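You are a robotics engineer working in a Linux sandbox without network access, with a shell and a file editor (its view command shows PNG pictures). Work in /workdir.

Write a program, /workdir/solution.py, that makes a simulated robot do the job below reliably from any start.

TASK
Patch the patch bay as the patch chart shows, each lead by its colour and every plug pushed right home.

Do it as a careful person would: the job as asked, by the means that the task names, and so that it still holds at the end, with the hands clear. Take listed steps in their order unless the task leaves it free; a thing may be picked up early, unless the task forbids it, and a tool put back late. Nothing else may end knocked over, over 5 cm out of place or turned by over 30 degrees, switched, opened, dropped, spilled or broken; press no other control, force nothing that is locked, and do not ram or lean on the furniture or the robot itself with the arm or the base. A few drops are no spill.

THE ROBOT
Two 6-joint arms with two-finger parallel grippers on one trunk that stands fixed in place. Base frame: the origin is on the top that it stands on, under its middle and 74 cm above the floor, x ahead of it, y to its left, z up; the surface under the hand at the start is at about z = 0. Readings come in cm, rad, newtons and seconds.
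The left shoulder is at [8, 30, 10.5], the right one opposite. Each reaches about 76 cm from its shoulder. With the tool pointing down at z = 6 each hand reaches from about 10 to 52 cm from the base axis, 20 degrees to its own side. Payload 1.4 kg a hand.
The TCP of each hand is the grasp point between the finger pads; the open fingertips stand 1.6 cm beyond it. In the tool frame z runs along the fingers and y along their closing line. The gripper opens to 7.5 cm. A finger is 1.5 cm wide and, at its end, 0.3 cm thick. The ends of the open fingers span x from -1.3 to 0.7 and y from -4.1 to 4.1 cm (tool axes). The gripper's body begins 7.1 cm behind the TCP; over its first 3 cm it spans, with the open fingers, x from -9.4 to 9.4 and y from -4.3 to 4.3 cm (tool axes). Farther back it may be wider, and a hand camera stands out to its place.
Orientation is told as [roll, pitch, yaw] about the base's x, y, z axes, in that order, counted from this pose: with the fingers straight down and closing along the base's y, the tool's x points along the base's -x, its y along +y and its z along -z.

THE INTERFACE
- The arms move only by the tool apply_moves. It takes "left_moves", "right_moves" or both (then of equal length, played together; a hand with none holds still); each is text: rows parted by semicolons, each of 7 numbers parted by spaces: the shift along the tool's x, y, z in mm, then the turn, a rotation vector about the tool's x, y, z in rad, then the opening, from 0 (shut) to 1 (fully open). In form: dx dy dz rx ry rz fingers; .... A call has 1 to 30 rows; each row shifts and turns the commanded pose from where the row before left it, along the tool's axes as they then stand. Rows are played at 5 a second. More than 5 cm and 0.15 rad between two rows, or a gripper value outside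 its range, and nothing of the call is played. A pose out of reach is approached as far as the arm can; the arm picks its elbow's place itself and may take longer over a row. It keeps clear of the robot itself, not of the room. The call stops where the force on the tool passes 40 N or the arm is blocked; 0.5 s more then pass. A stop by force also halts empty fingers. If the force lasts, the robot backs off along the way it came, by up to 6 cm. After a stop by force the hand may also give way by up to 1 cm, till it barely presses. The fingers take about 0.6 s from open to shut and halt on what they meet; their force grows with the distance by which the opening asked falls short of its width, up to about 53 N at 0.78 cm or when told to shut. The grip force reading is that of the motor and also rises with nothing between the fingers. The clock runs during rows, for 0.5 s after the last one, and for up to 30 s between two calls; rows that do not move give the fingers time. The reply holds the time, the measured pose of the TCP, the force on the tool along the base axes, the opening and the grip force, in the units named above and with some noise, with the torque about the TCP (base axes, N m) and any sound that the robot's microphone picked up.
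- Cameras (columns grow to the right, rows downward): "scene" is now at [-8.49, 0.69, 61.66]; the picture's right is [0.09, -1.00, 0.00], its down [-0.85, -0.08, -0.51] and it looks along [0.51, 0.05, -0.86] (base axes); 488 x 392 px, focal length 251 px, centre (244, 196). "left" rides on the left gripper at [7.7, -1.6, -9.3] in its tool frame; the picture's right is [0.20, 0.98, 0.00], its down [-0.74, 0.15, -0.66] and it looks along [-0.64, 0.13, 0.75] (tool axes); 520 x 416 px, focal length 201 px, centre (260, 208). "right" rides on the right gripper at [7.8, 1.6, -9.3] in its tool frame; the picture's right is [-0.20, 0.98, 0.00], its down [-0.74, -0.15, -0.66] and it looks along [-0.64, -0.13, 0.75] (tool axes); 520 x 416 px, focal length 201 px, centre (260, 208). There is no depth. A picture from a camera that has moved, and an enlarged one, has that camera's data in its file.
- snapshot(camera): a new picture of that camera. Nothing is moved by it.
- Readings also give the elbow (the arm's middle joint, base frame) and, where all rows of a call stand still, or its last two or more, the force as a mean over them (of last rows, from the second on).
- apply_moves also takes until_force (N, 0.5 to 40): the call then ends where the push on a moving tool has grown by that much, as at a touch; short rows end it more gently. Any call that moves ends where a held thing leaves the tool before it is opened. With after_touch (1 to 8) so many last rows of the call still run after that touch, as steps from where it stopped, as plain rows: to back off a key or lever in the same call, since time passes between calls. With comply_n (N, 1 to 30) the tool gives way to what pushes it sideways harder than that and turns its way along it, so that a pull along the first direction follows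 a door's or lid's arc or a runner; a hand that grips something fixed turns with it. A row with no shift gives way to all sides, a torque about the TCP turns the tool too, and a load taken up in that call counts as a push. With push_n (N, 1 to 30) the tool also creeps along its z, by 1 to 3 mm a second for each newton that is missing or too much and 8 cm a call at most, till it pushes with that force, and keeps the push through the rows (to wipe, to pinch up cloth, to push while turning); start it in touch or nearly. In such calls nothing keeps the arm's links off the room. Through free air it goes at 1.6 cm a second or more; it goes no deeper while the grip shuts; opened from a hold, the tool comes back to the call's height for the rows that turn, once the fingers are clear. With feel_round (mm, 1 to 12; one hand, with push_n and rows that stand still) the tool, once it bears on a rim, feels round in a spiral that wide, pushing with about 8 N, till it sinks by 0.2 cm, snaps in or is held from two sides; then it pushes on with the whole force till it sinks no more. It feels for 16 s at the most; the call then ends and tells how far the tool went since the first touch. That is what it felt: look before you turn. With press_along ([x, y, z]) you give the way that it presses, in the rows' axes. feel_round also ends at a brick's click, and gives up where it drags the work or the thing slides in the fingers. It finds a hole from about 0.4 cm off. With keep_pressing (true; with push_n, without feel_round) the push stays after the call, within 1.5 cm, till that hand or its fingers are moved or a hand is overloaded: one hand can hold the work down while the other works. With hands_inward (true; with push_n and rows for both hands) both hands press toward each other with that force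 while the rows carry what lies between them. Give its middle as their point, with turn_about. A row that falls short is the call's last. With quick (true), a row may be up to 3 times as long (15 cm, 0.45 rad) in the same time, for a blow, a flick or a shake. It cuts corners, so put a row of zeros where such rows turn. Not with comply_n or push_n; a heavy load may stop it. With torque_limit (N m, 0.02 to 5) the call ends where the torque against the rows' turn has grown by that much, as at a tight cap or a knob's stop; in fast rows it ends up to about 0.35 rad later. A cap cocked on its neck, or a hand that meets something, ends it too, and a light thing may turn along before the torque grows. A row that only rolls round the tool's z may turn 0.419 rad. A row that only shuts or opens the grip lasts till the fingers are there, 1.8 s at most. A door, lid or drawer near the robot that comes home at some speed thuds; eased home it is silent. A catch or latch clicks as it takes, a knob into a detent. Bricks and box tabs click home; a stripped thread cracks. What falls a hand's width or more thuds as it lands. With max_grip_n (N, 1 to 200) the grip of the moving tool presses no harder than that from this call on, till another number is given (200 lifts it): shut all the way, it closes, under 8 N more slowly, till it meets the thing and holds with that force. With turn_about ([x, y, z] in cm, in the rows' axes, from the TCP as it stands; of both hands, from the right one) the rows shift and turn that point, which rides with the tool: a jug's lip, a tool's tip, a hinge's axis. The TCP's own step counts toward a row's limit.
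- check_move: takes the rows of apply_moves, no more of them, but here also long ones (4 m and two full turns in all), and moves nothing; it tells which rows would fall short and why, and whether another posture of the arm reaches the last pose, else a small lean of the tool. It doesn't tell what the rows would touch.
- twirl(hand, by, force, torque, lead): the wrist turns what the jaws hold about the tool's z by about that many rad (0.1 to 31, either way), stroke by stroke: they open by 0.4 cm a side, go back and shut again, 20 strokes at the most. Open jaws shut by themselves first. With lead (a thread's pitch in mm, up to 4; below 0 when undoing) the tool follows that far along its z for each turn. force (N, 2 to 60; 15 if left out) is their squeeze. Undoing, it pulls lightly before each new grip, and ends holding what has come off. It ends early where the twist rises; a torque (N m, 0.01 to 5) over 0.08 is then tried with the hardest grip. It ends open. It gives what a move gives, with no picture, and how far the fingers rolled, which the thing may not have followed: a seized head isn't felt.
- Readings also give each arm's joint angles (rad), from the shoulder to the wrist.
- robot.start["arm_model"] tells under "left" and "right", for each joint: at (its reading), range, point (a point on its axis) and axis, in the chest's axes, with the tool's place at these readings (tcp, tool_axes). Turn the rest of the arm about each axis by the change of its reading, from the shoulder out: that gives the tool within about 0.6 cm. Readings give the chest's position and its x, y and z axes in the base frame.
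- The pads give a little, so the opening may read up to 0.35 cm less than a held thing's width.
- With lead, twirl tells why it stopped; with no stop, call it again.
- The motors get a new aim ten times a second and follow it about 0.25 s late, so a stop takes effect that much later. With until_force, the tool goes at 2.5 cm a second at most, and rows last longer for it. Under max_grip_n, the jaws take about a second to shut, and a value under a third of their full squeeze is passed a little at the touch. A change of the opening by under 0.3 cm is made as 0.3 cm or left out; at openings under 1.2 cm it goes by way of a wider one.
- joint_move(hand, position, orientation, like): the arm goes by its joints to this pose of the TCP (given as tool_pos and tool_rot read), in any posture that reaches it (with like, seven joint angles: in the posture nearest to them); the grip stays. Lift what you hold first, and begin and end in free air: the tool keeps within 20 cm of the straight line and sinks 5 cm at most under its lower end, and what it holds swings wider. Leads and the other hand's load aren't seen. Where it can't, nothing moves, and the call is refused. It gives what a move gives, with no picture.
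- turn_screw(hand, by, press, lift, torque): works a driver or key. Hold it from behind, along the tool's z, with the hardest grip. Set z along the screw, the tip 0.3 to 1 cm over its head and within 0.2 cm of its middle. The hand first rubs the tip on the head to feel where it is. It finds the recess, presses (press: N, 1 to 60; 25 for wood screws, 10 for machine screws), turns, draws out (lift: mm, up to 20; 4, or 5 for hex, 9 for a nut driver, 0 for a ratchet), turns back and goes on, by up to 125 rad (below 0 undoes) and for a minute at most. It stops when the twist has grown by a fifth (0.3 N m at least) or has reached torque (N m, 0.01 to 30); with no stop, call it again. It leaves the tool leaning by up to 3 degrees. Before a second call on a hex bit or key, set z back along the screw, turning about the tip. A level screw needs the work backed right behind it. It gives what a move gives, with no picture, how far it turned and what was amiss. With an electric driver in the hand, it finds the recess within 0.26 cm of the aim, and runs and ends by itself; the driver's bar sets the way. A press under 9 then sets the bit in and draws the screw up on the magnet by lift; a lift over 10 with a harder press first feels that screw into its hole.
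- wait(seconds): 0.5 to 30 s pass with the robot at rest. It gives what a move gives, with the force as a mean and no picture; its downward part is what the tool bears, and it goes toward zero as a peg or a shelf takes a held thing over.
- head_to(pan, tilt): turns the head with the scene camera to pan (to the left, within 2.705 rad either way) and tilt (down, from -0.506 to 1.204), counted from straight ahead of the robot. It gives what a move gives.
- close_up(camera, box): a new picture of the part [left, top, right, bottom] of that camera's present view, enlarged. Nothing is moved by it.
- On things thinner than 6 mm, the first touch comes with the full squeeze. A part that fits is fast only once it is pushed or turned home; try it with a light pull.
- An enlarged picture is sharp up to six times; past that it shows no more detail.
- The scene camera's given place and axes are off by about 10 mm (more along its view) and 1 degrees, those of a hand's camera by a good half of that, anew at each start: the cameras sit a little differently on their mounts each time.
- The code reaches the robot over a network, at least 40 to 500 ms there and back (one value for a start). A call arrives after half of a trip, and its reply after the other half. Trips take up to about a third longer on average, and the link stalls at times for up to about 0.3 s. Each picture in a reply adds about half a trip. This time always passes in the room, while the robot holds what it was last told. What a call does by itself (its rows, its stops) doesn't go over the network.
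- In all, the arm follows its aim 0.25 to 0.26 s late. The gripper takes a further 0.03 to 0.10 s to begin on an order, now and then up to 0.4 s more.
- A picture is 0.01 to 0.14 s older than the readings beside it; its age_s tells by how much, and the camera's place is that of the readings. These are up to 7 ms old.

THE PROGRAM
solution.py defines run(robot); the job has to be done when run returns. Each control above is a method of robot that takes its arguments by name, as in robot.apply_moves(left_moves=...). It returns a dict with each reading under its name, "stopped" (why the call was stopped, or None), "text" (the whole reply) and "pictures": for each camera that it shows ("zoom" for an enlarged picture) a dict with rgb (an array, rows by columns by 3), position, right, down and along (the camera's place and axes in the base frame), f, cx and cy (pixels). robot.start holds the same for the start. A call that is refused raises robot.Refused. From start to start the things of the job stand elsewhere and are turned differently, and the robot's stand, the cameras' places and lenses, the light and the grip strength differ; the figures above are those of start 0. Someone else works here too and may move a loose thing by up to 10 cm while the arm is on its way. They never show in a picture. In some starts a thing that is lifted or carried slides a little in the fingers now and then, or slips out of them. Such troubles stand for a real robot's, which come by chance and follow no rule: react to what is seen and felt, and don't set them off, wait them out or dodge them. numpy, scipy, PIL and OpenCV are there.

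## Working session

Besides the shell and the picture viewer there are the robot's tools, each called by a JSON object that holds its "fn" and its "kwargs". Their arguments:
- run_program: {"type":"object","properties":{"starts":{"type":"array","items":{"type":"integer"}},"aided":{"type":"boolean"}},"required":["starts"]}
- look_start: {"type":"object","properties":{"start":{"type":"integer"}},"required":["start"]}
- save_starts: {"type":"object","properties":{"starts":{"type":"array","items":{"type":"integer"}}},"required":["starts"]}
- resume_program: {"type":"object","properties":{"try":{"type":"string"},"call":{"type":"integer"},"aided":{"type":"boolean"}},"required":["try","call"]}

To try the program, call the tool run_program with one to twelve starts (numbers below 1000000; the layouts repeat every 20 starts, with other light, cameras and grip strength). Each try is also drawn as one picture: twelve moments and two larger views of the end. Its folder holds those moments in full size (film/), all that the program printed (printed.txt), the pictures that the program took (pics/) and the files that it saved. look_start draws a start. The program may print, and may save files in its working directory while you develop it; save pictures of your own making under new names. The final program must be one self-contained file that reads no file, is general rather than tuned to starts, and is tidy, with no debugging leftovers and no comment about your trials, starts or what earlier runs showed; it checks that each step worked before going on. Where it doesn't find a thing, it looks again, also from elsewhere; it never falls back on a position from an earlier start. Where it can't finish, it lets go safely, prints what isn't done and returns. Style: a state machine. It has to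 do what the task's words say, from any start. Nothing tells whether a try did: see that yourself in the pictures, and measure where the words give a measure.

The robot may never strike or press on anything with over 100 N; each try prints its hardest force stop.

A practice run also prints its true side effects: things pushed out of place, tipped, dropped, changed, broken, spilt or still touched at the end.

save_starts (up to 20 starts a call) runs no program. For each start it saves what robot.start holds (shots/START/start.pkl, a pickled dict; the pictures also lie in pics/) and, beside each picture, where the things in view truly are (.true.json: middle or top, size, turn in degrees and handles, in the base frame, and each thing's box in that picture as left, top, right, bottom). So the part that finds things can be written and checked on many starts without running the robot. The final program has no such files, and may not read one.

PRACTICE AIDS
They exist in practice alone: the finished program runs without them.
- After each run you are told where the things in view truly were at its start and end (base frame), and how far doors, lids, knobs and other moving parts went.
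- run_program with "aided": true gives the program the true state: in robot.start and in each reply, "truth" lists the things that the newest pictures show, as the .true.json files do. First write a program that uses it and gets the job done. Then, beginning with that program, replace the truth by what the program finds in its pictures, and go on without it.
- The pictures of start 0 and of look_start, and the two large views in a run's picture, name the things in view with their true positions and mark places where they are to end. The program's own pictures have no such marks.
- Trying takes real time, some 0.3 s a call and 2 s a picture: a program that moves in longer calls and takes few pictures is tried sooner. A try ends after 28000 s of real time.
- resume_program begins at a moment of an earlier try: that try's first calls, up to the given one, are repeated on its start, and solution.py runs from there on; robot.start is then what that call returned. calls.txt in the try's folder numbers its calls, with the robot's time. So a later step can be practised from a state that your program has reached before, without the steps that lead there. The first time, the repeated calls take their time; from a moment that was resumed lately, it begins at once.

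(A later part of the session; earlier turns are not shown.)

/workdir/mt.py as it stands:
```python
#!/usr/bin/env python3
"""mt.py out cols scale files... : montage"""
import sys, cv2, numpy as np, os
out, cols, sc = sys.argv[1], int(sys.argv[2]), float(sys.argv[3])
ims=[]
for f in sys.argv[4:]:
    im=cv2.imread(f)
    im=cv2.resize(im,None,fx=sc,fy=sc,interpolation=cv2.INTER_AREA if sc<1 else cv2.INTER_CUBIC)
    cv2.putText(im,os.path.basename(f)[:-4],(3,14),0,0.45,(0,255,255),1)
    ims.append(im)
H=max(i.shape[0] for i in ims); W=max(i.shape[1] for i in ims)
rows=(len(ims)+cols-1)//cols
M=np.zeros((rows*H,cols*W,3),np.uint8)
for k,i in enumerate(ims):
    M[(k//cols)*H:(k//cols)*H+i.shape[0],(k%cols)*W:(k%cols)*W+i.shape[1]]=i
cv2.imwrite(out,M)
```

```bash
cd /workdir; awk '/pic 222 /,/pic 304 /' runs/038_start64/log.txt | grep -v "^follow" | sed 's/hardest press.*N stops so far: .//' | cut -c1-150 | head -150
```

```text
  pic 222 hover
hover (((-0.10 1.60 -0.00) 90 0.93))
===== PICK green (1 3) 1062.80
grasp True -2.60 left [16.61 21.96  1.58] [-0.17  0.1  -0.98] 2.20 bias [-0.06  1.59 -0.  ]
  mv 1065.2 l [17.13 23.07  3.9 ] lag [-0.03  0.4   0.06] F [ 0 -4  2] gap 3.50 
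lying (0.72 0.71 0.72 0.71 0.72 0.71 0.72 0.72 0.71 0.71 0.67 0.66) ([16.4  19.28  0.11] [0.05 1.   0.06])
  pic 223 lying
grasp True -2.80 left [16.8  21.98  1.93] [-0.17  0.07 -0.98] 2.20 bias [-0.06  1.38  0.  ]
  mv 1068.2 l [16.77 23.22  2.19] lag [-0.23  0.33 -0.9 ] F [-3  0 12] gap 2.18 
  mv 1069.5 l [17.31 23.13  2.04] lag [-0.77  0.42 -0.75] F [ 0  0 10] gap 0.51 
  mv 1070.8 l [17.64 23.04  4.82] lag [-0.04 -0.03  0.28] F [ 0 -2 -2] gap 0.51 
===== AIM green (1 3) 1070.80
wait [26.65  8.27 12.  ] [ 0.21 -0.37 -0.91]
  mv 1073.9 l [26.47  8.14 11.68] lag [ 0.33 -0.34  0.32] F [-3  4 -2] gap 0.51 
  mv 1073.9 r [ 32.26 -15.65  14.92] lag [ 0.38 -0.27  0.29] F [-3  0 -2] gap 1.25 
  pic 224 held
held [ 0.62 -0.09  0.05] [24.56  2.63] tip [2.53 0.12 4.23] 0.31
search 3 8.00 7.10 [-0.77  1.19  0.81] [ 2.04 -1.17  4.81]
  pic 225 panel
wait [25.86  9.15 12.  ] [ 0.21 -0.37 -0.91]
  mv 1077.1 l [25.78  9.27 12.06] lag [-0.06  0.38 -0.08] F [ 2 -1  2] gap 0.51 
  mv 1077.1 r [ 38.01 -11.45  13.02] lag [0.49 0.76 0.59] F [-3 -3 -2] gap 1.25 
  pic 226 held
held [ 0.71 -0.2  -0.05] [22.58  8.36] tip [2.46 0.47 4.15] 0.30
===== ENTER green (0 4) 1077.10
  pic 227 jack
jack True 6.00 0.32 tip [-0.8   0.06  2.12] root [-0.66 -0.16  5.11] skew [-2.89  0.77 -0.01]
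  mv 1081.6 r [ 38.49 -11.1   11.56] lag [-0.22  0.18 -0.45] F [1 0 2] gap 1.25 
  pic 228 jack
jack True 6.50 0.14 tip [ 0.1  -0.12  0.62] root [ 0.11 -0.15  3.62] skew [-2.58  0.99 -0.01]
  mv 1085.0 r [ 38.59 -10.98  10.6 ] lag [-0.3  -0.01 -1.48] F [2 2 9] gap 1.25 
  pic 229 jack
jack True 9.00 0.07 tip [ 0.27  0.03 -0.3 ] root [0.24 0.01 2.7 ] skew [-2.31  1.02 -0.  ]
  mv 1087.7 r [ 38.7  -11.08  13.09] lag [-0.1   0.1   0.74] F [ 1  0 -2] gap 1.25 
  pic 230 held
held [ 0.73 -0.2  -0.14] [22.83  8.73] tip [2.49 0.5  4.05] 0.33
  pic 231 jack
jack True 4.50 0.15 tip [ 0.2  -0.02  2.2 ] root [ 0.19 -0.01  5.2 ] skew [-2.57  1.02 -0.  ]
  mv 1091.6 r [ 38.71 -11.08  11.7 ] lag [-0.32  0.09 -0.21] F [2 1 1] gap 1.25 
  pic 232 jack
jack True 7.30 0.04 tip [0.26 0.01 0.77] root [ 0.24 -0.    3.77] skew [-2.47  1.19 -0.  ]
  mv 1094.4 r [ 38.37 -11.23  11.68] lag [-0.31 -0.01 -0.07] F [3 1 0] gap 1.25 
  pic 233 jack
jack True 8.50 0.18 tip [-0.05 -0.36  0.79] root [-0.04 -0.33  3.79] skew [-2.41  1.12 -0.  ]
  mv 1097.2 r [ 38.49 -10.82  11.67] lag [-0.29  0.14 -0.59] F [ 1 -1  2] gap 1.25 
  pic 234 jack
jack True 7.60 0.05 tip [0.12 0.05 0.75] root [0.09 0.05 3.75] skew [-2.44  0.99 -0.  ]
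  mv 1100.7 r [ 38.42 -10.86  10.57] lag [-0.26 -0.08 -1.47] F [2 1 9] gap 1.25 
  pic 235 jack
jack True 8.40 0.11 tip [ 0.04  0.06 -0.25] root [0.02 0.05 2.75] skew [-2.41  1.03 -0.  ]
  mv 1103.3 r [ 38.44 -10.94  12.91] lag [-0.01  0.08  0.89] F [ 0 -1 -3] gap 1.25 
  pic 236 held
held [ 0.73 -0.22 -0.2 ] [24.63  8.8 ] tip [2.62 0.49 3.93] 0.33
  pic 237 jack
jack True 6.60 0.14 tip [-0.05 -0.07  2.05] root [-0.03  0.    5.05] skew [-2.46  1.06 -0.  ]
  mv 1107.2 r [ 38.52 -11.    11.89] lag [-0.14 -0.03 -0.12] F [2 1 1] gap 1.25 
  pic 238 jack
jack True 7.80 0.09 tip [0.01 0.05 1.  ] root [-0.    0.04  4.  ] skew [-2.42  1.13 -0.  ]
  mv 1112.8 r [ 38.63 -10.84  10.63] lag [-0.41 -0.28 -1.56] F [1 0 9] gap 1.25 
  pic 239 jack
jack True 8.20 0.11 tip [ 0.3   0.2  -0.26] root [0.24 0.15 2.74] skew [-2.02  1.13  0.  ]
  mv 1115.4 r [ 38.84 -10.92  13.21] lag [-0.2   0.09  0.65] F [ 0  0 -3] gap 1.25 
  pic 240 held
held [ 0.73 -0.22 -0.27] [25.82  9.01] tip [2.71 0.51 3.82] 0.31
  pic 241 jack
jack True 4.00 0.21 tip [0.3  0.16 2.24] root [0.28 0.13 5.24] skew [-1.72  0.88  0.  ]
  mv 1119.1 r [ 38.75 -11.04  11.73] lag [-0.25 -0.01 -0.62] F [1 1 2] gap 1.25 
  pic 242 jack
jack True 8.50 0.15 tip [ 0.28 -0.11  0.85] root [ 0.26 -0.09  3.85] skew [-2.08  1.15  0.  ]
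  mv 1121.9 r [ 38.7  -10.98  11.68] lag [-0.36  0.12  0.09] F [4 3 1] gap 1.25 
  pic 243 jack
jack True 8.00 0.09 tip [0.23 0.01 0.71] root [0.2  0.01 3.71] skew [-2.2   1.21  0.  ]
  mv 1124.7 r [ 38.64 -10.94  12.05] lag [-0.24  0.14 -0.22] F [0 0 1] gap 1.25 
  pic 244 jack
jack True 7.30 0.10 tip [ 0.15 -0.    1.17] root [0.15 0.   4.17] skew [-2.39  1.45  0.01]
  mv 1127.5 r [ 38.7  -10.87  11.86] lag [-0.38  0.03 -0.1 ] F [4 0 1] gap 1.25 
  pic 245 jack
jack True 7.40 0.06 tip [0.28 0.1  0.91] root [0.24 0.08 3.91] skew [-2.27  1.41  0.01]
  mv 1130.4 r [ 38.4  -11.07  11.58] lag [-0.26  0.06 -0.59] F [ 1 -1  2] gap 1.25 
  mv 1132.5 r [ 38.52 -11.08  10.66] lag [-0.42 -0.08 -1.54] F [1 1 7] gap 1.25 
  pic 246 jack
jack True 8.40 0.12 tip [ 0.07 -0.03 -0.21] root [ 0.04 -0.06  2.79] skew [-2.01  1.16  0.  ]
  mv 1135.1 r [ 38.69 -11.12  13.36] lag [-0.16  0.05  0.53] F [ 0  0 -3] gap 1.25 
  pic 247 held
held [ 0.74 -0.2  -0.28] [26.    8.89] tip [2.73 0.52 3.8 ] 0.28
  pic 248 jack
jack True 6.30 0.10 tip [ 0.15 -0.02  2.44] root [ 0.13 -0.01  5.44] skew [-2.31  1.27  0.  ]
  mv 1139.5 r [ 38.66 -11.13  11.7 ] lag [-0.19  0.07 -0.81] F [0 0 2] gap 1.25 
  pic 249 jack
jack True 7.40 0.06 tip [ 0.11 -0.02  0.82] root [ 0.11 -0.03  3.82] skew [-2.22  1.12  0.  ]
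  mv 1143.0 r [ 38.56 -11.01  10.57] lag [-0.35 -0.19 -1.51] F [2 1 8] gap 1.25 
  pic 250 jack
jack True 7.40 0.13 tip [ 0.16  0.02 -0.32] root [ 0.12 -0.01  2.68] skew [-1.96  1.12  0.  ]
  mv 1145.6 r [ 38.51 -11.07  12.94] lag [0.06 0.07 0.86] F [ 2  0 -3] gap 1.25 
  pic 251 held
held [ 0.73 -0.25 -0.2 ] [26.42  9.52] tip [2.74 0.51 3.86] 0.32
  pic 252 jack
jack True 5.60 0.08 tip [ 0.09 -0.11  1.97] root [ 0.09 -0.12  4.97] skew [-2.24  1.23  0.  ]
  mv 1149.6 r [ 38.42 -10.95  11.72] lag [-0.18  0.21 -0.77] F [0 0 1] gap 1.25 
  pic 253 jack
jack True 7.50 0.09 tip [ 0.07 -0.08  0.78] root [ 0.07 -0.09  3.78] skew [-2.2   1.29  0.  ]
  mv 1155.3 r [ 38.3  -10.99  10.59] lag [-0.36  0.02 -1.47] F [1 1 8] gap 1.25 
  pic 254 jack
jack True 7.60 0.05 tip [ 0.02 -0.07 -0.36] root [-0.02 -0.09  2.64] skew [-2.05  1.31  0.01]
  mv 1158.0 r [ 38.44 -11.1   13.19] lag [-0.13  0.12  0.63] F [ 1  1 -2] gap 1.25 
  pic 255 held
held [ 0.81 -0.23 -0.36] [25.95  9.4 ] tip [2.8  0.53 3.72] 0.30
SETBACK ENTER the green plug doesn't find its jack
===== RECOVER green (0 4) 1158.00
  mv 1160.2 l [25.54  9.45 11.87] lag [0.04 0.03 0.01] F [ 2 -2  1] gap 0.51 
  mv 1161.2 r [ 38.49 -11.18  13.2 ] lag [-0.04  0.08  0.02] F [2 2 0] gap 1.25 
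===== AIM green (0 4) 1161.20
wait [25.54  9.45 11.86] [ 0.21 -0.36 -0.91]
  mv 1162.8 l [25.54  9.45 11.85] lag [ 0.   -0.    0.01] F [ 0 -1  2] gap 0.51 
  mv 1162.8 r [ 32.53 -14.28  15.09] lag [-0.73 -0.13 -0.2 ] F [4 0 1] gap 1.25 
  pic 256 held
held [ 0.63 -0.27 -0.21] [28.5   9.92] tip [2.79 0.53 3.77] 0.27
search 3 6.00 5.20 [0.15 0.75 0.69] [ 2.44 -1.42  0.3 ]
search 13 6.00 5.20 [0.15 0.75 0.69] [ 2.44 -1.42  0.3 ]
  pic 257 nopanel
wait [26.89  7.47 12.  ] [ 0.21 -0.37 -0.91]
  mv 1168.3 l [26.81  7.55 11.57] lag [ 0.36 -0.43  0.41] F [ 0  3 -2] gap 0.51 
  mv 1168.3 r [ 29.35 -15.71  15.24] lag [-0.04 -0.1  -0.2 ] F [3 1 3] gap 1.25 
  pic 258 held
held [ 0.65 -0.24 -0.25] [28.4   9.64] tip [2.81 0.53 3.74] 0.25
search 3 4.10 3.30 [-0.09  0.96  0.94] [ 2.34 -1.07  0.25]
search 13 4.10 3.30 [-0.09  0.96  0.94] [ 2.34 -1.07  0.25]
  pic 259 nopanel
wait [25.89  9.2  12.  ] [ 0.21 -0.37 -0.91]
  mv 1173.9 l [25.86  9.12 11.98] lag [-0.27  0.42  0.01] F [ 2 -3  2] gap 0.51 
  mv 1173.9 r [ 34.63 -12.77  14.48] lag [0.47 0.13 0.45] F [-3 -2 -3] gap 1.25 
  pic 260 held
held [ 0.59 -0.17 -0.08] [30.35  5.72] tip [2.91 0.29 3.87] 0.59
search 3 5.70 5.50 [0.34 0.39 0.67] [ 2.22 -0.91  0.13]
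search 13 5.70 5.50 [0.34 0.39 0.67] [ 2.22 -0.91  0.13]
  pic 261 nopanel
wait [27.89  5.74 12.  ] [ 0.21 -0.37 -0.91]
  mv 1179.5 l [27.75  5.81 11.67] lag [ 0.29 -0.31  0.24] F [-3  3 -3] gap 0.51 
  mv 1179.5 r [ 26.75 -17.39  15.1 ] lag [-0.21 -0.38 -0.09] F [1 3 2] gap 1.25 
  pic 262 held
held [ 0.52 -0.28 -0.07] [33.83 10.13] tip [3.04 0.54 3.69] 0.52
search 3 3.40 3.40 [-0.11  0.99  0.99] [1.54 0.01 0.56]
search 13 3.40 3.40 [-0.11  0.99  0.99] [1.54 0.01 0.56]
  pic 263 nopanel
SETBACK AIM the hand's camera doesn't find the panel
===== RECOVER green (0 4) 1179.50
  mv 1184.0 l [27.81  5.83 11.69] lag [-0.06 -0.02 -0.02] F [0 0 0] gap 0.51 
  mv 1185.0 r [ 26.7  -17.32  15.08] lag [ 0.05 -0.09  0.  ] F [2 0 2] gap 1.25 
===== AIM green (0 4) 1185.00
wait [25.89  9.2  12.  ] [ 0.21 -0.37 -0.91]
```

```bash
cd /workdir; rm -f v/a.png; python mt.py v/a.png 4 0.75 runs/038_start64/m{225,227,229,231,234,238,243,250,257,259,261,265}_*.jpg
```

```text
(no output)
```

View /workdir/v/a.png

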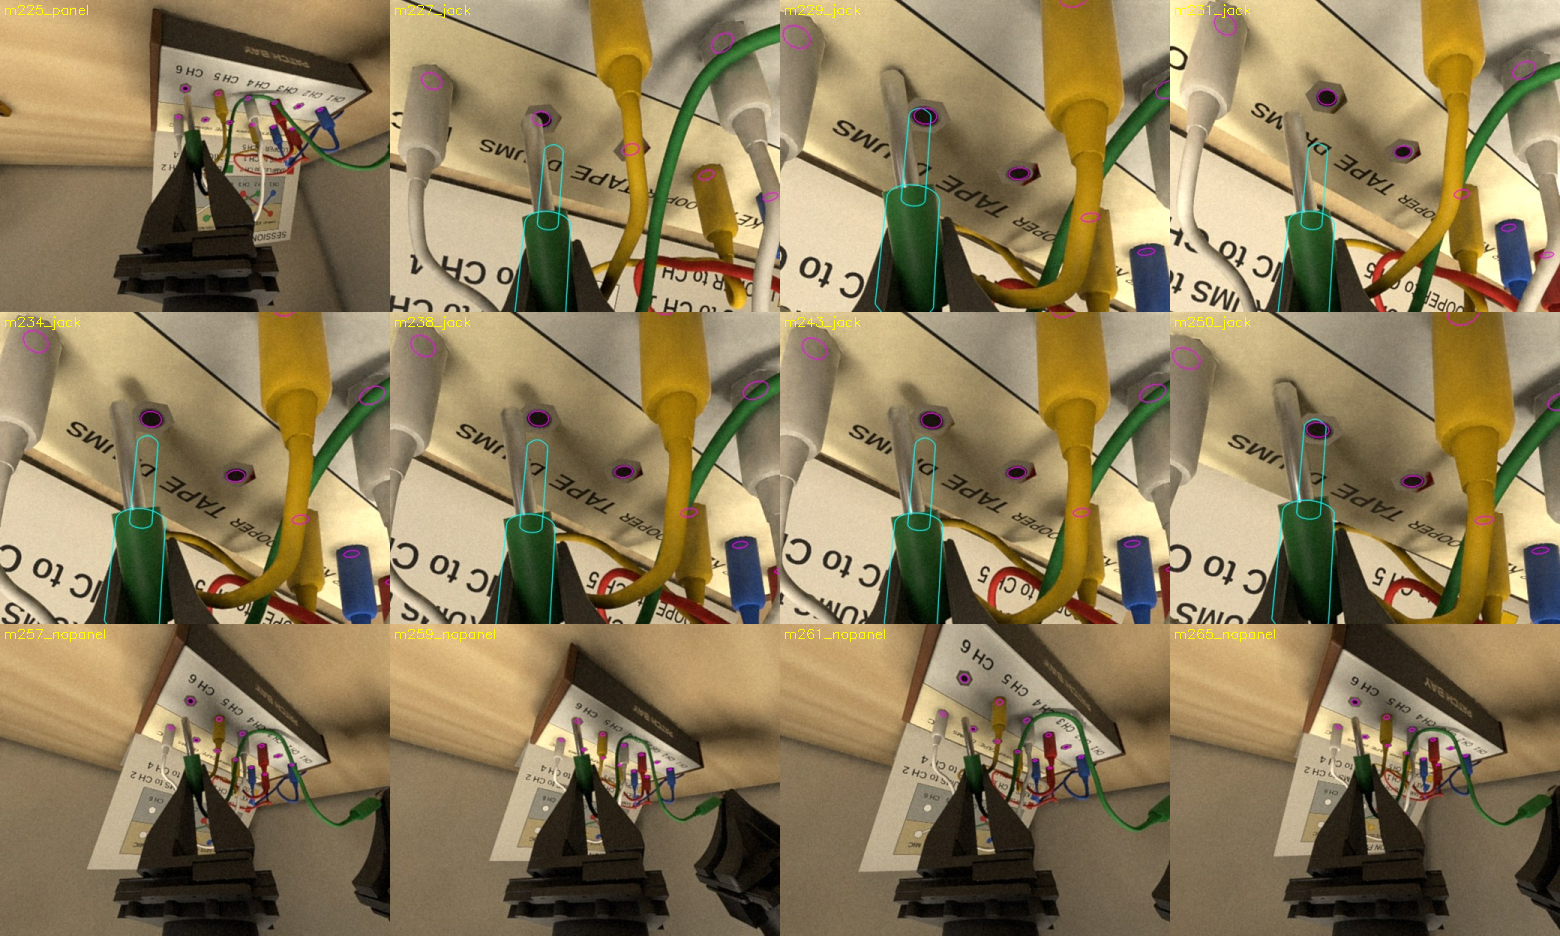

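```bash
cd /workdir && wc -l src/*.py && cat build.sh && cat src/a_head.py src/b_view.py
```

```text
    80 src/a_head.py
    99 src/b_view.py
   241 src/c_plug.py
    98 src/d_bay.py
    96 src/e_chart.py
   233 src/f_arm.py
   438 src/g_plan.py
   327 src/h_eyes.py
   705 src/k_job.py
    33 src/x_debug.py
  2350 total
#!/bin/bash
cd /workdir
if [ "$1" = final ]; then cat src/[a-k]_*.py | grep -v '#DBG' > solution.py; else cat src/[a-y]_*.py $1 > solution.py; fi
python -m pyflakes solution.py 2>/dev/null; python -c "import solution"
"""Patches a patch bay as its chart shows.

One hand, the giver, picks a lying plug by its pin and stands it up. The other, the taker, takes it by
the barrel, finds the jack with its own camera and rocks the plug in under a firm push until it snaps
home. Meanwhile the giver holds the lead's second plug, so that it can't swing out of reach.
Lengths are in cm, in the robot's base frame unless a name says otherwise.
"""
import copy
import enum
import functools
import itertools
from collections import Counter, namedtuple

import cv2
import numpy as np
from scipy.optimize import least_squares
from scipy.spatial.transform import Rotation

UP = np.array([0.0, 0.0, 1.0])

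# A plug: a pin, then a barrel. It is told by the barrel's middle and the direction of the pin.
PIN_LENGTH, PIN_RADIUS = 3.0, 0.32
BARREL_HALF, BARREL_RADIUS = 1.6, 0.7
TIP = BARREL_HALF + PIN_LENGTH
# Their profiles, as (place along the axis, radius).
BARREL = [(-BARREL_HALF, 0.54), (0.18 - BARREL_HALF, BARREL_RADIUS), (BARREL_HALF - 0.02, BARREL_RADIUS)]
PIN = [(BARREL_HALF, PIN_RADIUS), (TIP - 0.14, PIN_RADIUS), (TIP, 0.2)]
Plug = namedtuple('Plug', 'centre axis score')

# The bay, in its own axes: x to the back, y to the left, z up, from the middle of the panel.
PANEL_Z = 5.8
BAY_HALF = np.array([6.7, 13.8])
JACKS = np.array([[[x, 10.0 - 4.0 * column, 0.0] for column in range(6)] for x in (2.5, -2.5)])
Pose = namedtuple('Pose', 'p R')


def unit(v):
    v = np.asarray(v, float)
    return v / np.linalg.norm(v, axis=-1, keepdims=True)


def turn(rotvec):
    return Rotation.from_rotvec(rotvec).as_matrix()


def rotvec(matrix):
    return Rotation.from_matrix(matrix).as_rotvec()


def turn_onto(a, b):
    """The smallest rotation that takes the unit vector a to b."""
    w = np.cross(a, b)
    return turn(w * np.arctan2(np.linalg.norm(w), a @ b) / max(np.linalg.norm(w), 1e-9))


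def heading(degrees):
    a = np.radians(degrees)
    return np.stack([np.cos(a), np.sin(a), 0 * a], -1)


def bearing(v):
    return float(np.degrees(np.arctan2(v[1], v[0])))


def about_z(degrees):
    return turn(np.radians(degrees) * UP)


def flat_distance(a, b):
    return float(np.hypot(a[0] - b[0], a[1] - b[1]))


def rear(plug):
    return plug.centre - BARREL_HALF * plug.axis


def ramp(x, low, high):
    return np.clip((x - low) / (high - low), 0, 1)


# ---------------------------------------------------------------- pictures

# Colours as (log R/G, log B/G), counted from neutral grey.
HUES = {'red': (1.2, -0.19), 'blue': (-0.41, 0.61), 'yellow': (0.19, -1.54), 'green': (-0.76, -0.65)}
WOOD = np.array([0.11, -0.22])
COLOURS = (*HUES, 'white')


def log_colours(rgb, blur=0.8):
    return np.log(cv2.GaussianBlur(np.asarray(rgb, np.float32), (0, 0), blur) + 6)


def chroma(logs):
    return logs[..., [0, 2]] - logs[..., [1]]


def sample(image, uv):
    """Values of an image at pixel positions; those of its border beyond it."""
    points = np.asarray(uv, np.float32).reshape(-1, 2)
    count = len(points)
    points = np.resize(points, (-(-count // 512), 512, 2))
    values = cv2.remap(image, points, None, cv2.INTER_LINEAR, borderMode=cv2.BORDER_REPLICATE)
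    return values.reshape(-1, *image.shape[2:])[:count].reshape(*np.shape(uv)[:-1], *image.shape[2:])


class View:
    """A picture and its camera."""

    def __init__(self, picture, tone=0.0):
        self.rgb = np.asarray(picture['rgb'], np.float32)
        self.eye = np.array(picture['position'], float)
        self.axes = np.array([picture['right'], picture['down'], picture['along']], float)
        self.f = picture['f']
        self.middle = np.array([picture['cx'], picture['cy']]) - 0.5
        self.size = np.array(self.rgb.shape[1::-1])
        self.logs = (log_colours(self.rgb) - tone).astype(np.float32)
        self.grey = self.logs.mean(axis=2)

    def move(self, shift, rotation=np.eye(3), about=None):
        """Corrects the camera's pose."""
        about = self.eye if about is None else about
        self.eye = about + rotation @ (self.eye - about) + shift
        self.axes = self.axes @ rotation.T
        return self

    def within(self, pose):
        """The same view, told in the axes of a pose."""
        return copy.copy(self).move(-pose.p).move(0, pose.R.T, np.zeros(3))

    def placed(self, pose):
        """A view that is told in a pose's axes, in the base frame."""
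        return copy.copy(self).move(pose.p, pose.R, np.zeros(3))

    def project(self, points):
        d = (points - self.eye) @ self.axes.T
        return self.middle + self.f * d[..., :2] / np.maximum(d[..., 2:], 0.1)

    def shows(self, points, margin=0):
        uv = self.project(points)
        return np.all((uv >= margin) & (uv <= self.size - 1 - margin), axis=-1)

    def rays(self, uv):
        xy = (np.asarray(uv, float) - self.middle) / self.f
        return unit(xy @ self.axes[:2] + self.axes[2])

    def on_plane(self, uv, point, normal=UP):
        rays = self.rays(uv)
        return self.eye + rays * ((point - self.eye) @ normal / (rays @ normal))[..., None]

    def likeness(self, colour, upright=False):
        """How much each pixel looks like a lead of that colour, from 0 to 1."""
        c = chroma(self.logs)
        if colour == 'white' and upright:
            # The side of an upright plug is lit from the table and takes on its hue.
            return (ramp(np.linalg.norm(c - 0.7 * WOOD, axis=2), 0.3, 0.2) * ramp(self.grey, -1.25, -0.8)).astype(np.float32)
        if colour == 'white':
            # Shade is lit from the table, and makes both the wood and a white thing warmer.
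            towards_grey = 1 - c @ WOOD / (WOOD @ WOOD) + 0.5 * np.clip(-self.grey, 0, 1.2)
            like = ramp(towards_grey, 0.3, 0.65) * ramp(np.linalg.norm(c, axis=2), 0.36, 0.24)
            around = cv2.blur(self.grey, (int(self.f / 5) + 1,) * 2)
            lit = np.maximum(ramp(self.grey, -1.15, -0.8), ramp(self.grey - around, -0.1, 0.15) * ramp(self.grey, -1.5, -1.1))
            return (like * lit).astype(np.float32)
        hue = np.array(HUES[colour])
        along = c @ hue / (hue @ hue)
        across = np.abs(c @ [-hue[1], hue[0]]) / (hue @ hue)
        low = 0.4 if colour == 'yellow' else 0.3
        return (ramp(along, low, low + 0.22) * ramp(across / np.maximum(along, 0.1), 0.5, 0.3)).astype(np.float32)


def white_balance(picture):
    """The log colour of a grey as bright as the table, from a picture that shows the table."""
    view = View(picture)
    spots = np.mgrid[12:42:0.5, -36:36:0.5, 0:1].reshape(3, -1).T
    logs = sample(view.logs, view.project(spots[view.shows(spots)]))
    logs = logs[(np.linalg.norm(chroma(logs) - [0.2, -0.4], axis=1) < 0.22) & (logs[:, 1] > np.median(logs[:, 1]) - 0.3)]
    red, blue = np.median(chroma(logs), axis=0) - WOOD
    return np.median(logs[:, 1]) + np.array([red, 0, blue])
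```

```bash
cd /workdir && cat src/c_plug.py
```

```text
# ---------------------------------------------------------------- plugs

def plug_scores(view, like, centres, axes, apart):
    """How well the picture shows a plug at each centre (rows) with each axis (columns).

    `apart` is how far a background of the plug's own colour counts against it.
    """
    sight = unit(centres - view.eye)[:, None]
    across = np.cross(axes[None], sight)
    sine = np.maximum(np.linalg.norm(across, axis=-1, keepdims=True), 0.3)
    across = across / sine
    rim = BARREL_RADIUS * np.sqrt(1 - np.minimum(sine, 1) ** 2) / sine

    def pixels(along, side, beyond=0):
        along, side = (x.ravel() for x in np.meshgrid(along, side))
        along = along + np.sign(along) * beyond
        return view.project(centres[:, None, None] + along[..., None] * axes[None, :, None]
                            + side[:, None] * across[:, :, None])

    def edge(inner, outer):
        step = np.linalg.norm(sample(view.logs, inner) - sample(view.logs, outer), axis=-1)
        return (sample(like, inner) * ramp(step, 0.08, 0.35)).mean(axis=-1)

    body = np.linspace(-1.3, 1.3, 5)
    filled = sample(like, pixels(body, [-0.3, 0, 0.3])).mean(axis=-1)
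    sides = [edge(pixels(body, [0.5 * s]), pixels(body, [0.92 * s])) for s in (-1, 1)]
    ends = edge(pixels([-1.35, 1.35], [-0.45, 0.45]), pixels([-1.9, 1.9], [-0.55, 0.55], 0.6 * rim))
    cable = sample(like, pixels([-2.0, -2.4, -2.8], [0], rim)).mean(axis=-1)
    pin = [2.2, 2.7, 3.2, 3.7]
    metal = sample(view.logs, pixels(pin, [-0.15, 0.15], 0.6 * rim))
    beside = sample(view.logs, pixels(pin, [-0.6, 0.6], 0.6 * rim))
    stands_out = ramp(np.linalg.norm(metal - beside, axis=-1), 0.1, 0.5).mean(axis=-1)
    coloured = sample(like, pixels(pin, [-0.15, 0, 0.15], rim)).mean(axis=-1)
    barrel = filled * (0.3 * (sides[0] + sides[1]) + 0.2 * np.minimum(*sides) + 0.2 * ends)
    ahead, behind = (sample(like, pixels([s], np.linspace(-1.2, 1.2, 9), rim)).max(axis=-1) for s in (5.5, -5.5))
    around = [sample(like, pixels(body, [-1.15, 1.15])).mean(axis=-1),
              sample(like, pixels([-2.4, -2.9], [-0.6, 0.6], rim)).mean(axis=-1)]
    alone = (1 - apart * around[0]) * (1 - apart * around[1])
    return barrel * alone * (0.55 + 0.2 * cable + 0.17 * stands_out - 0.2 * coloured + 0.08 * (behind - ahead))


def find_plugs(view, colour, point, normal, axes, allowed, least=0.4, apart=0.7):
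    """Plugs whose barrels lie in a plane, best first. `allowed` tells where to look in it."""
    like = view.likeness(colour)
    scale = view.f / np.linalg.norm(point - view.eye)
    width = max(2, int(0.5 * scale))
    solid = (cv2.blur(like, (width, width)) > 0.7) & (apart * cv2.blur(like, (7 * width, 7 * width)) < 0.5)
    stride = max(1, int(0.14 * scale))
    uv = np.argwhere(solid[::stride, ::stride])[:, ::-1] * stride
    centres = view.on_plane(uv, point, normal)
    centres = centres[allowed(centres) & ((centres - view.eye) @ view.axes[2] > 0)]
    if not len(centres):
        return []
    scores = np.vstack([plug_scores(view, like, centres[i:i + 200], axes, apart)
                        for i in range(0, len(centres), 200)])
    found = []
    for i in np.argsort(-scores.max(axis=1)):
        if scores[i].max() < least:
            break
        if all(np.linalg.norm(centres[i] - other.centre) > 1.3 + abs(unit(centres[i] - other.centre) @ other.axis)
               for other in found):
            found.append(Plug(centres[i], axes[scores[i].argmax()], float(scores[i].max())))
    return found


def outline(view, profile, centre, axis):
    """Corners and outward normals of a round part's convex outline in a picture."""
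    a = unit(np.cross(axis, centre - view.eye))
    angles = np.linspace(0, 2 * np.pi, 32, endpoint=False)[:, None]
    ring = np.cos(angles) * a + np.sin(angles) * np.cross(axis, a)
    uv = view.project(np.vstack([centre + along * axis + radius * ring for along, radius in profile]))
    corners = uv[cv2.convexHull(uv.astype(np.float32), returnPoints=False).ravel()]
    edges = unit(np.roll(corners, -1, axis=0) - corners)
    normals = edges[:, ::-1] * [1, -1]
    return corners, normals * np.sign(np.sum(normals * (corners - corners.mean(axis=0))))


def outline_points(view, profile, centre, axis, count):
    """Evenly spaced points of that outline, with their normals."""
    corners, normals = outline(view, profile, centre, axis)
    sides = np.roll(corners, -1, axis=0) - corners
    lengths = np.linalg.norm(sides, axis=1)
    ends = np.cumsum(lengths)
    places = np.linspace(0, ends[-1], count, endpoint=False)
    side = np.searchsorted(ends, places, side='right')
    return corners[side] + (places - ends[side] + lengths[side])[:, None] * unit(sides)[side], normals[side]


def barrel_edges(view, like, plug, reach, held):
    """The barrel's edge in a picture, within `reach` cm of the plug's outline, and how much of it was sought."""
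    points, normals = outline_points(view, BARREL, plug.centre, plug.axis, 260 if held else 130)
    scale = view.f / np.linalg.norm(plug.centre - view.eye)
    front = view.project(plug.centre + BARREL_HALF * plug.axis)
    ahead = unit(front - view.project(plug.centre))
    # The rim of the shaded rear face doesn't stand out, and fingers hide the sides of a held barrel.
    sought = (normals @ ahead > -0.5) | (plug.axis @ unit(plug.centre - view.eye) < 0.25)
    if held:
        sought &= (front - points) @ ahead < 0.6 * scale
    points, normals = points[sought], normals[sought]
    offsets = np.arange(-reach * scale - 1, reach * scale + 1.01, 0.5)
    lines = points[:, None] + offsets[:, None] * normals[:, None]
    smooth = cv2.GaussianBlur(view.rgb, (0, 0), 1.0)
    near, far = normals[:, None], max(2.5, 0.1 * scale) * normals[:, None]
    slope = np.linalg.norm(sample(smooth, lines + near) - sample(smooth, lines - near), axis=-1)
    step = np.linalg.norm(sample(view.logs, lines + far) - sample(view.logs, lines - far), axis=-1)
    inside = sample(like, lines - far)
    worth = inside * ramp(step, 0.08, 0.3) * (1.1 - sample(like, lines + far))
    worth = cv2.GaussianBlur(worth.astype(np.float32), (0, 0), 3.0, sigmaY=0.6)
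    merit = slope * worth * np.exp(-0.5 * (offsets / (reach * scale + 1)) ** 2)
    peak = (slope[:, 1:-1] >= slope[:, :-2]) & (slope[:, 1:-1] > slope[:, 2:])
    best = 1 + np.argmax(merit[:, 1:-1] * peak, axis=1)
    rows = np.arange(len(points))
    before, at, after = (slope[rows, best + k] for k in (-1, 0, 1))
    fine = np.clip(0.25 * (before - after) / np.minimum(before - 2 * at + after, -1e-6), -0.5, 0.5)
    good = peak[rows, best - 1] & (inside[rows, best] > 0.4) & (step[rows, best] > 0.12)
    edges = points + (offsets[best] + fine)[:, None] * normals
    return edges[good & np.all((edges > 3) & (edges < view.size - 4), axis=1)], len(points)


def fit_plug(view, like, guess, doubt, reaches=(0.4, 0.25, 0.12, 0.08), held=False):
    """Fits the barrel's outline. `doubt` is the guess's error in cm and rad.

    The score is the share of the outline that the picture bears out.
    """
    scale = view.f / np.linalg.norm(guess.centre - view.eye)
    a = unit(np.cross(guess.axis, guess.centre - view.eye))
    tilts = np.array([a, np.cross(guess.axis, a)])

    def plug(x, score=0.0):
        return Plug(guess.centre + x[:3], unit(guess.axis + x[3:] @ tilts), score)

    def misses(x, points):
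        corners, normals = outline(view, BARREL, *plug(x)[:2])
        return np.max(points @ normals.T - np.sum(corners * normals, axis=1), axis=1) / scale

    def residuals(x, points, noise):
        return np.r_[0.4 * np.arctan(misses(x, points) / noise), x[:3] / doubt[0], x[3:] / doubt[1]]

    x = np.zeros(5)
    for reach in reaches:
        points, sought = barrel_edges(view, like, plug(x), reach, held)
        if len(points) < 20:
            return plug(x)
        x = least_squares(residuals, x, args=(points, reach / 4), x_scale=[1, 1, 1, 0.3, 0.3], max_nfev=25).x
    return plug(x, float(np.sum(np.abs(misses(x, points)) < 0.04) / sought))


def tip_worths(view, root, axes, swings):
    """How well a picture shows the pin's end for each axis from its root (rows), shifted sideways (columns)."""
    smooth = cv2.GaussianBlur(view.grey, (0, 0), 1.0)
    middle = axes[len(axes) // 2]
    tip = view.project(root + PIN_LENGTH * middle)
    scale = view.f / np.linalg.norm(root + PIN_LENGTH * middle - view.eye)
    ahead = unit(tip - view.project(root))
    shifts = (view.project(root + PIN_LENGTH * (middle + swings)) - tip)[:, None]

    def edges(points, normals):
        reach = max(1.5, 0.03 * scale) * normals
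        step = sample(smooth, points + shifts + reach) - sample(smooth, points + shifts - reach)
        return np.maximum(np.tanh(step / 0.12), 0.6 * np.tanh(-step / 0.25)).mean(axis=1)

    worths = []
    for axis in axes:
        points, normals = outline_points(view, PIN, root - BARREL_HALF * axis, axis, 150)
        short = ((points @ ahead).max() - points @ ahead) / scale
        end, side = normals @ ahead > 0.35, (np.abs(normals @ ahead) < 0.35) & (short < 0.8)
        worths.append(0.6 * edges(points[end], normals[end]) + 0.4 * edges(points[side], normals[side])
                      - 0.3 * edges(points[side] + 0.8 * scale * ahead, normals[side]))
    return np.array(worths)


def aim_at_tip(views, plug, spread):
    """The plug with its axis through the pin's tip, and how clearly pictures from one place show that tip.

    The barrel's outline hardly tells how the plug leans toward the camera; the pin's length does.
    """
    root = plug.centre + BARREL_HALF * plug.axis
    aside = unit(np.cross(plug.axis, root - views[-1].eye))
    leans = np.linspace(-2.5 * spread, 2.5 * spread, 61)
    axes = turn(leans[:, None] * aside) @ plug.axis
    swings = np.linspace(-spread, spread, 41)[:, None] * aside
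    worths = np.mean([tip_worths(view, root, axes, swings) for view in views], axis=0)
    i, j = np.unravel_index(np.argmax(worths - 0.03 * (leans[:, None] / spread) ** 2), worths.shape)
    axis = unit(axes[i] + swings[j])
    return Plug(root - BARREL_HALF * axis, axis, float(worths[i, j]))


def contour_worths(view, like, logs, centres, axes, width):
    """How well a picture shows the sides, rims and tip of a plug at each pose, with edges `width` cm wide."""
    back = unit(view.eye - centres)
    facing = np.sum(back * axes, axis=1, keepdims=True)
    near = unit(back - facing * axes)
    frames = np.stack([axes, near, np.cross(axes, near)], axis=1)

    def pixels(along, radius, degrees):
        along, angle = (x.ravel() for x in np.meshgrid(along, np.radians(degrees)))
        points = np.column_stack([along, radius * np.cos(angle), radius * np.sin(angle)])
        return view.project(centres[:, None] + points @ frames)

    def edge(points, further):
        normals = unit(further - points)[..., ::-1] * [1, -1] * width * scale
        step = np.linalg.norm(sample(logs, points + normals) - sample(logs, points - normals), axis=-1)
        return np.tanh(step / 0.25).mean(axis=1)

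    def sides(along, radius):
        return edge(pixels(along, radius, [-87, 87]), pixels(along + 0.1, radius, [-87, 87]))

    def rim(along, radius, degrees):
        degrees = np.r_[degrees, np.negative(degrees)]
        return edge(pixels([along], radius, degrees), pixels([along], radius, degrees + 3))

    scale = view.f / np.linalg.norm(centres[0] - view.eye)
    face, body = ramp(facing[:, 0], -0.05, 0.05), np.linspace(-1.2, 1.3, 8)
    tip = rim(TIP - 0.05, 0.26, [135, 165]) * face + rim(TIP - 0.05, 0.26, [15, 45]) * (1 - face)
    colour = ramp(sample(like, pixels(body[1::2], BARREL_RADIUS, [-45, 0, 45])).mean(axis=1), 0, 0.7)
    return colour * (0.33 * sides(body, BARREL_RADIUS) + 0.15 * sides(np.linspace(2.4, TIP - 0.3, 6), PIN_RADIUS)
                     + 0.13 * rim(BARREL_HALF, BARREL_RADIUS, [10, 30, 50, 70]) + 0.12 * tip
                     + 0.12 * rim(BARREL_HALF, BARREL_RADIUS, np.where(face[0] > 0.5, [105, 120, 135, 145], [20, 40, 60, 80]))
                     + 0.15 * rim(0.09 - BARREL_HALF, 0.62, np.where(face[0] > 0.5, [25, 40, 55, 70], [110, 125, 140, 155])))


def match_plug(view, like, guess, unlikely):
    """The pose near a guess whose contours fit best, by drawing poses round the best ones so far.

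    `unlikely` gives a cost for centres and axes.
    """
    sight = unit(guess.centre - view.eye)
    aside = unit(np.cross(guess.axis, sight))
    shifts = np.array([0.15 * aside, 0.3 * np.cross(sight, aside), 0.6 * sight])
    tilts = np.array([0.08 * aside, 0.2 * np.cross(guess.axis, aside)])
    scale = view.f / np.linalg.norm(guess.centre - view.eye)
    random, mean, spread = np.random.default_rng(0), np.zeros(5), np.eye(5)
    for width in (0.16, 0.12, 0.09, 0.07, 0.05, 0.04):
        logs = cv2.GaussianBlur(view.logs, (0, 0), 0.5 * width * scale)
        for _ in range(2):
            draws = np.vstack([mean, random.multivariate_normal(mean, spread, 300)])
            centres, axes = guess.centre + draws[:, :3] @ shifts, unit(guess.axis + draws[:, 3:] @ tilts)
            worths = contour_worths(view, like, logs, centres, axes, width) - unlikely(centres, axes)
            best = np.argsort(-worths)[:30]
            mean, spread = draws[best].mean(axis=0), 1.5 * np.cov(draws[best].T)
    return Plug(centres[best[0]], axes[best[0]], float(worths[best[0]]))
```

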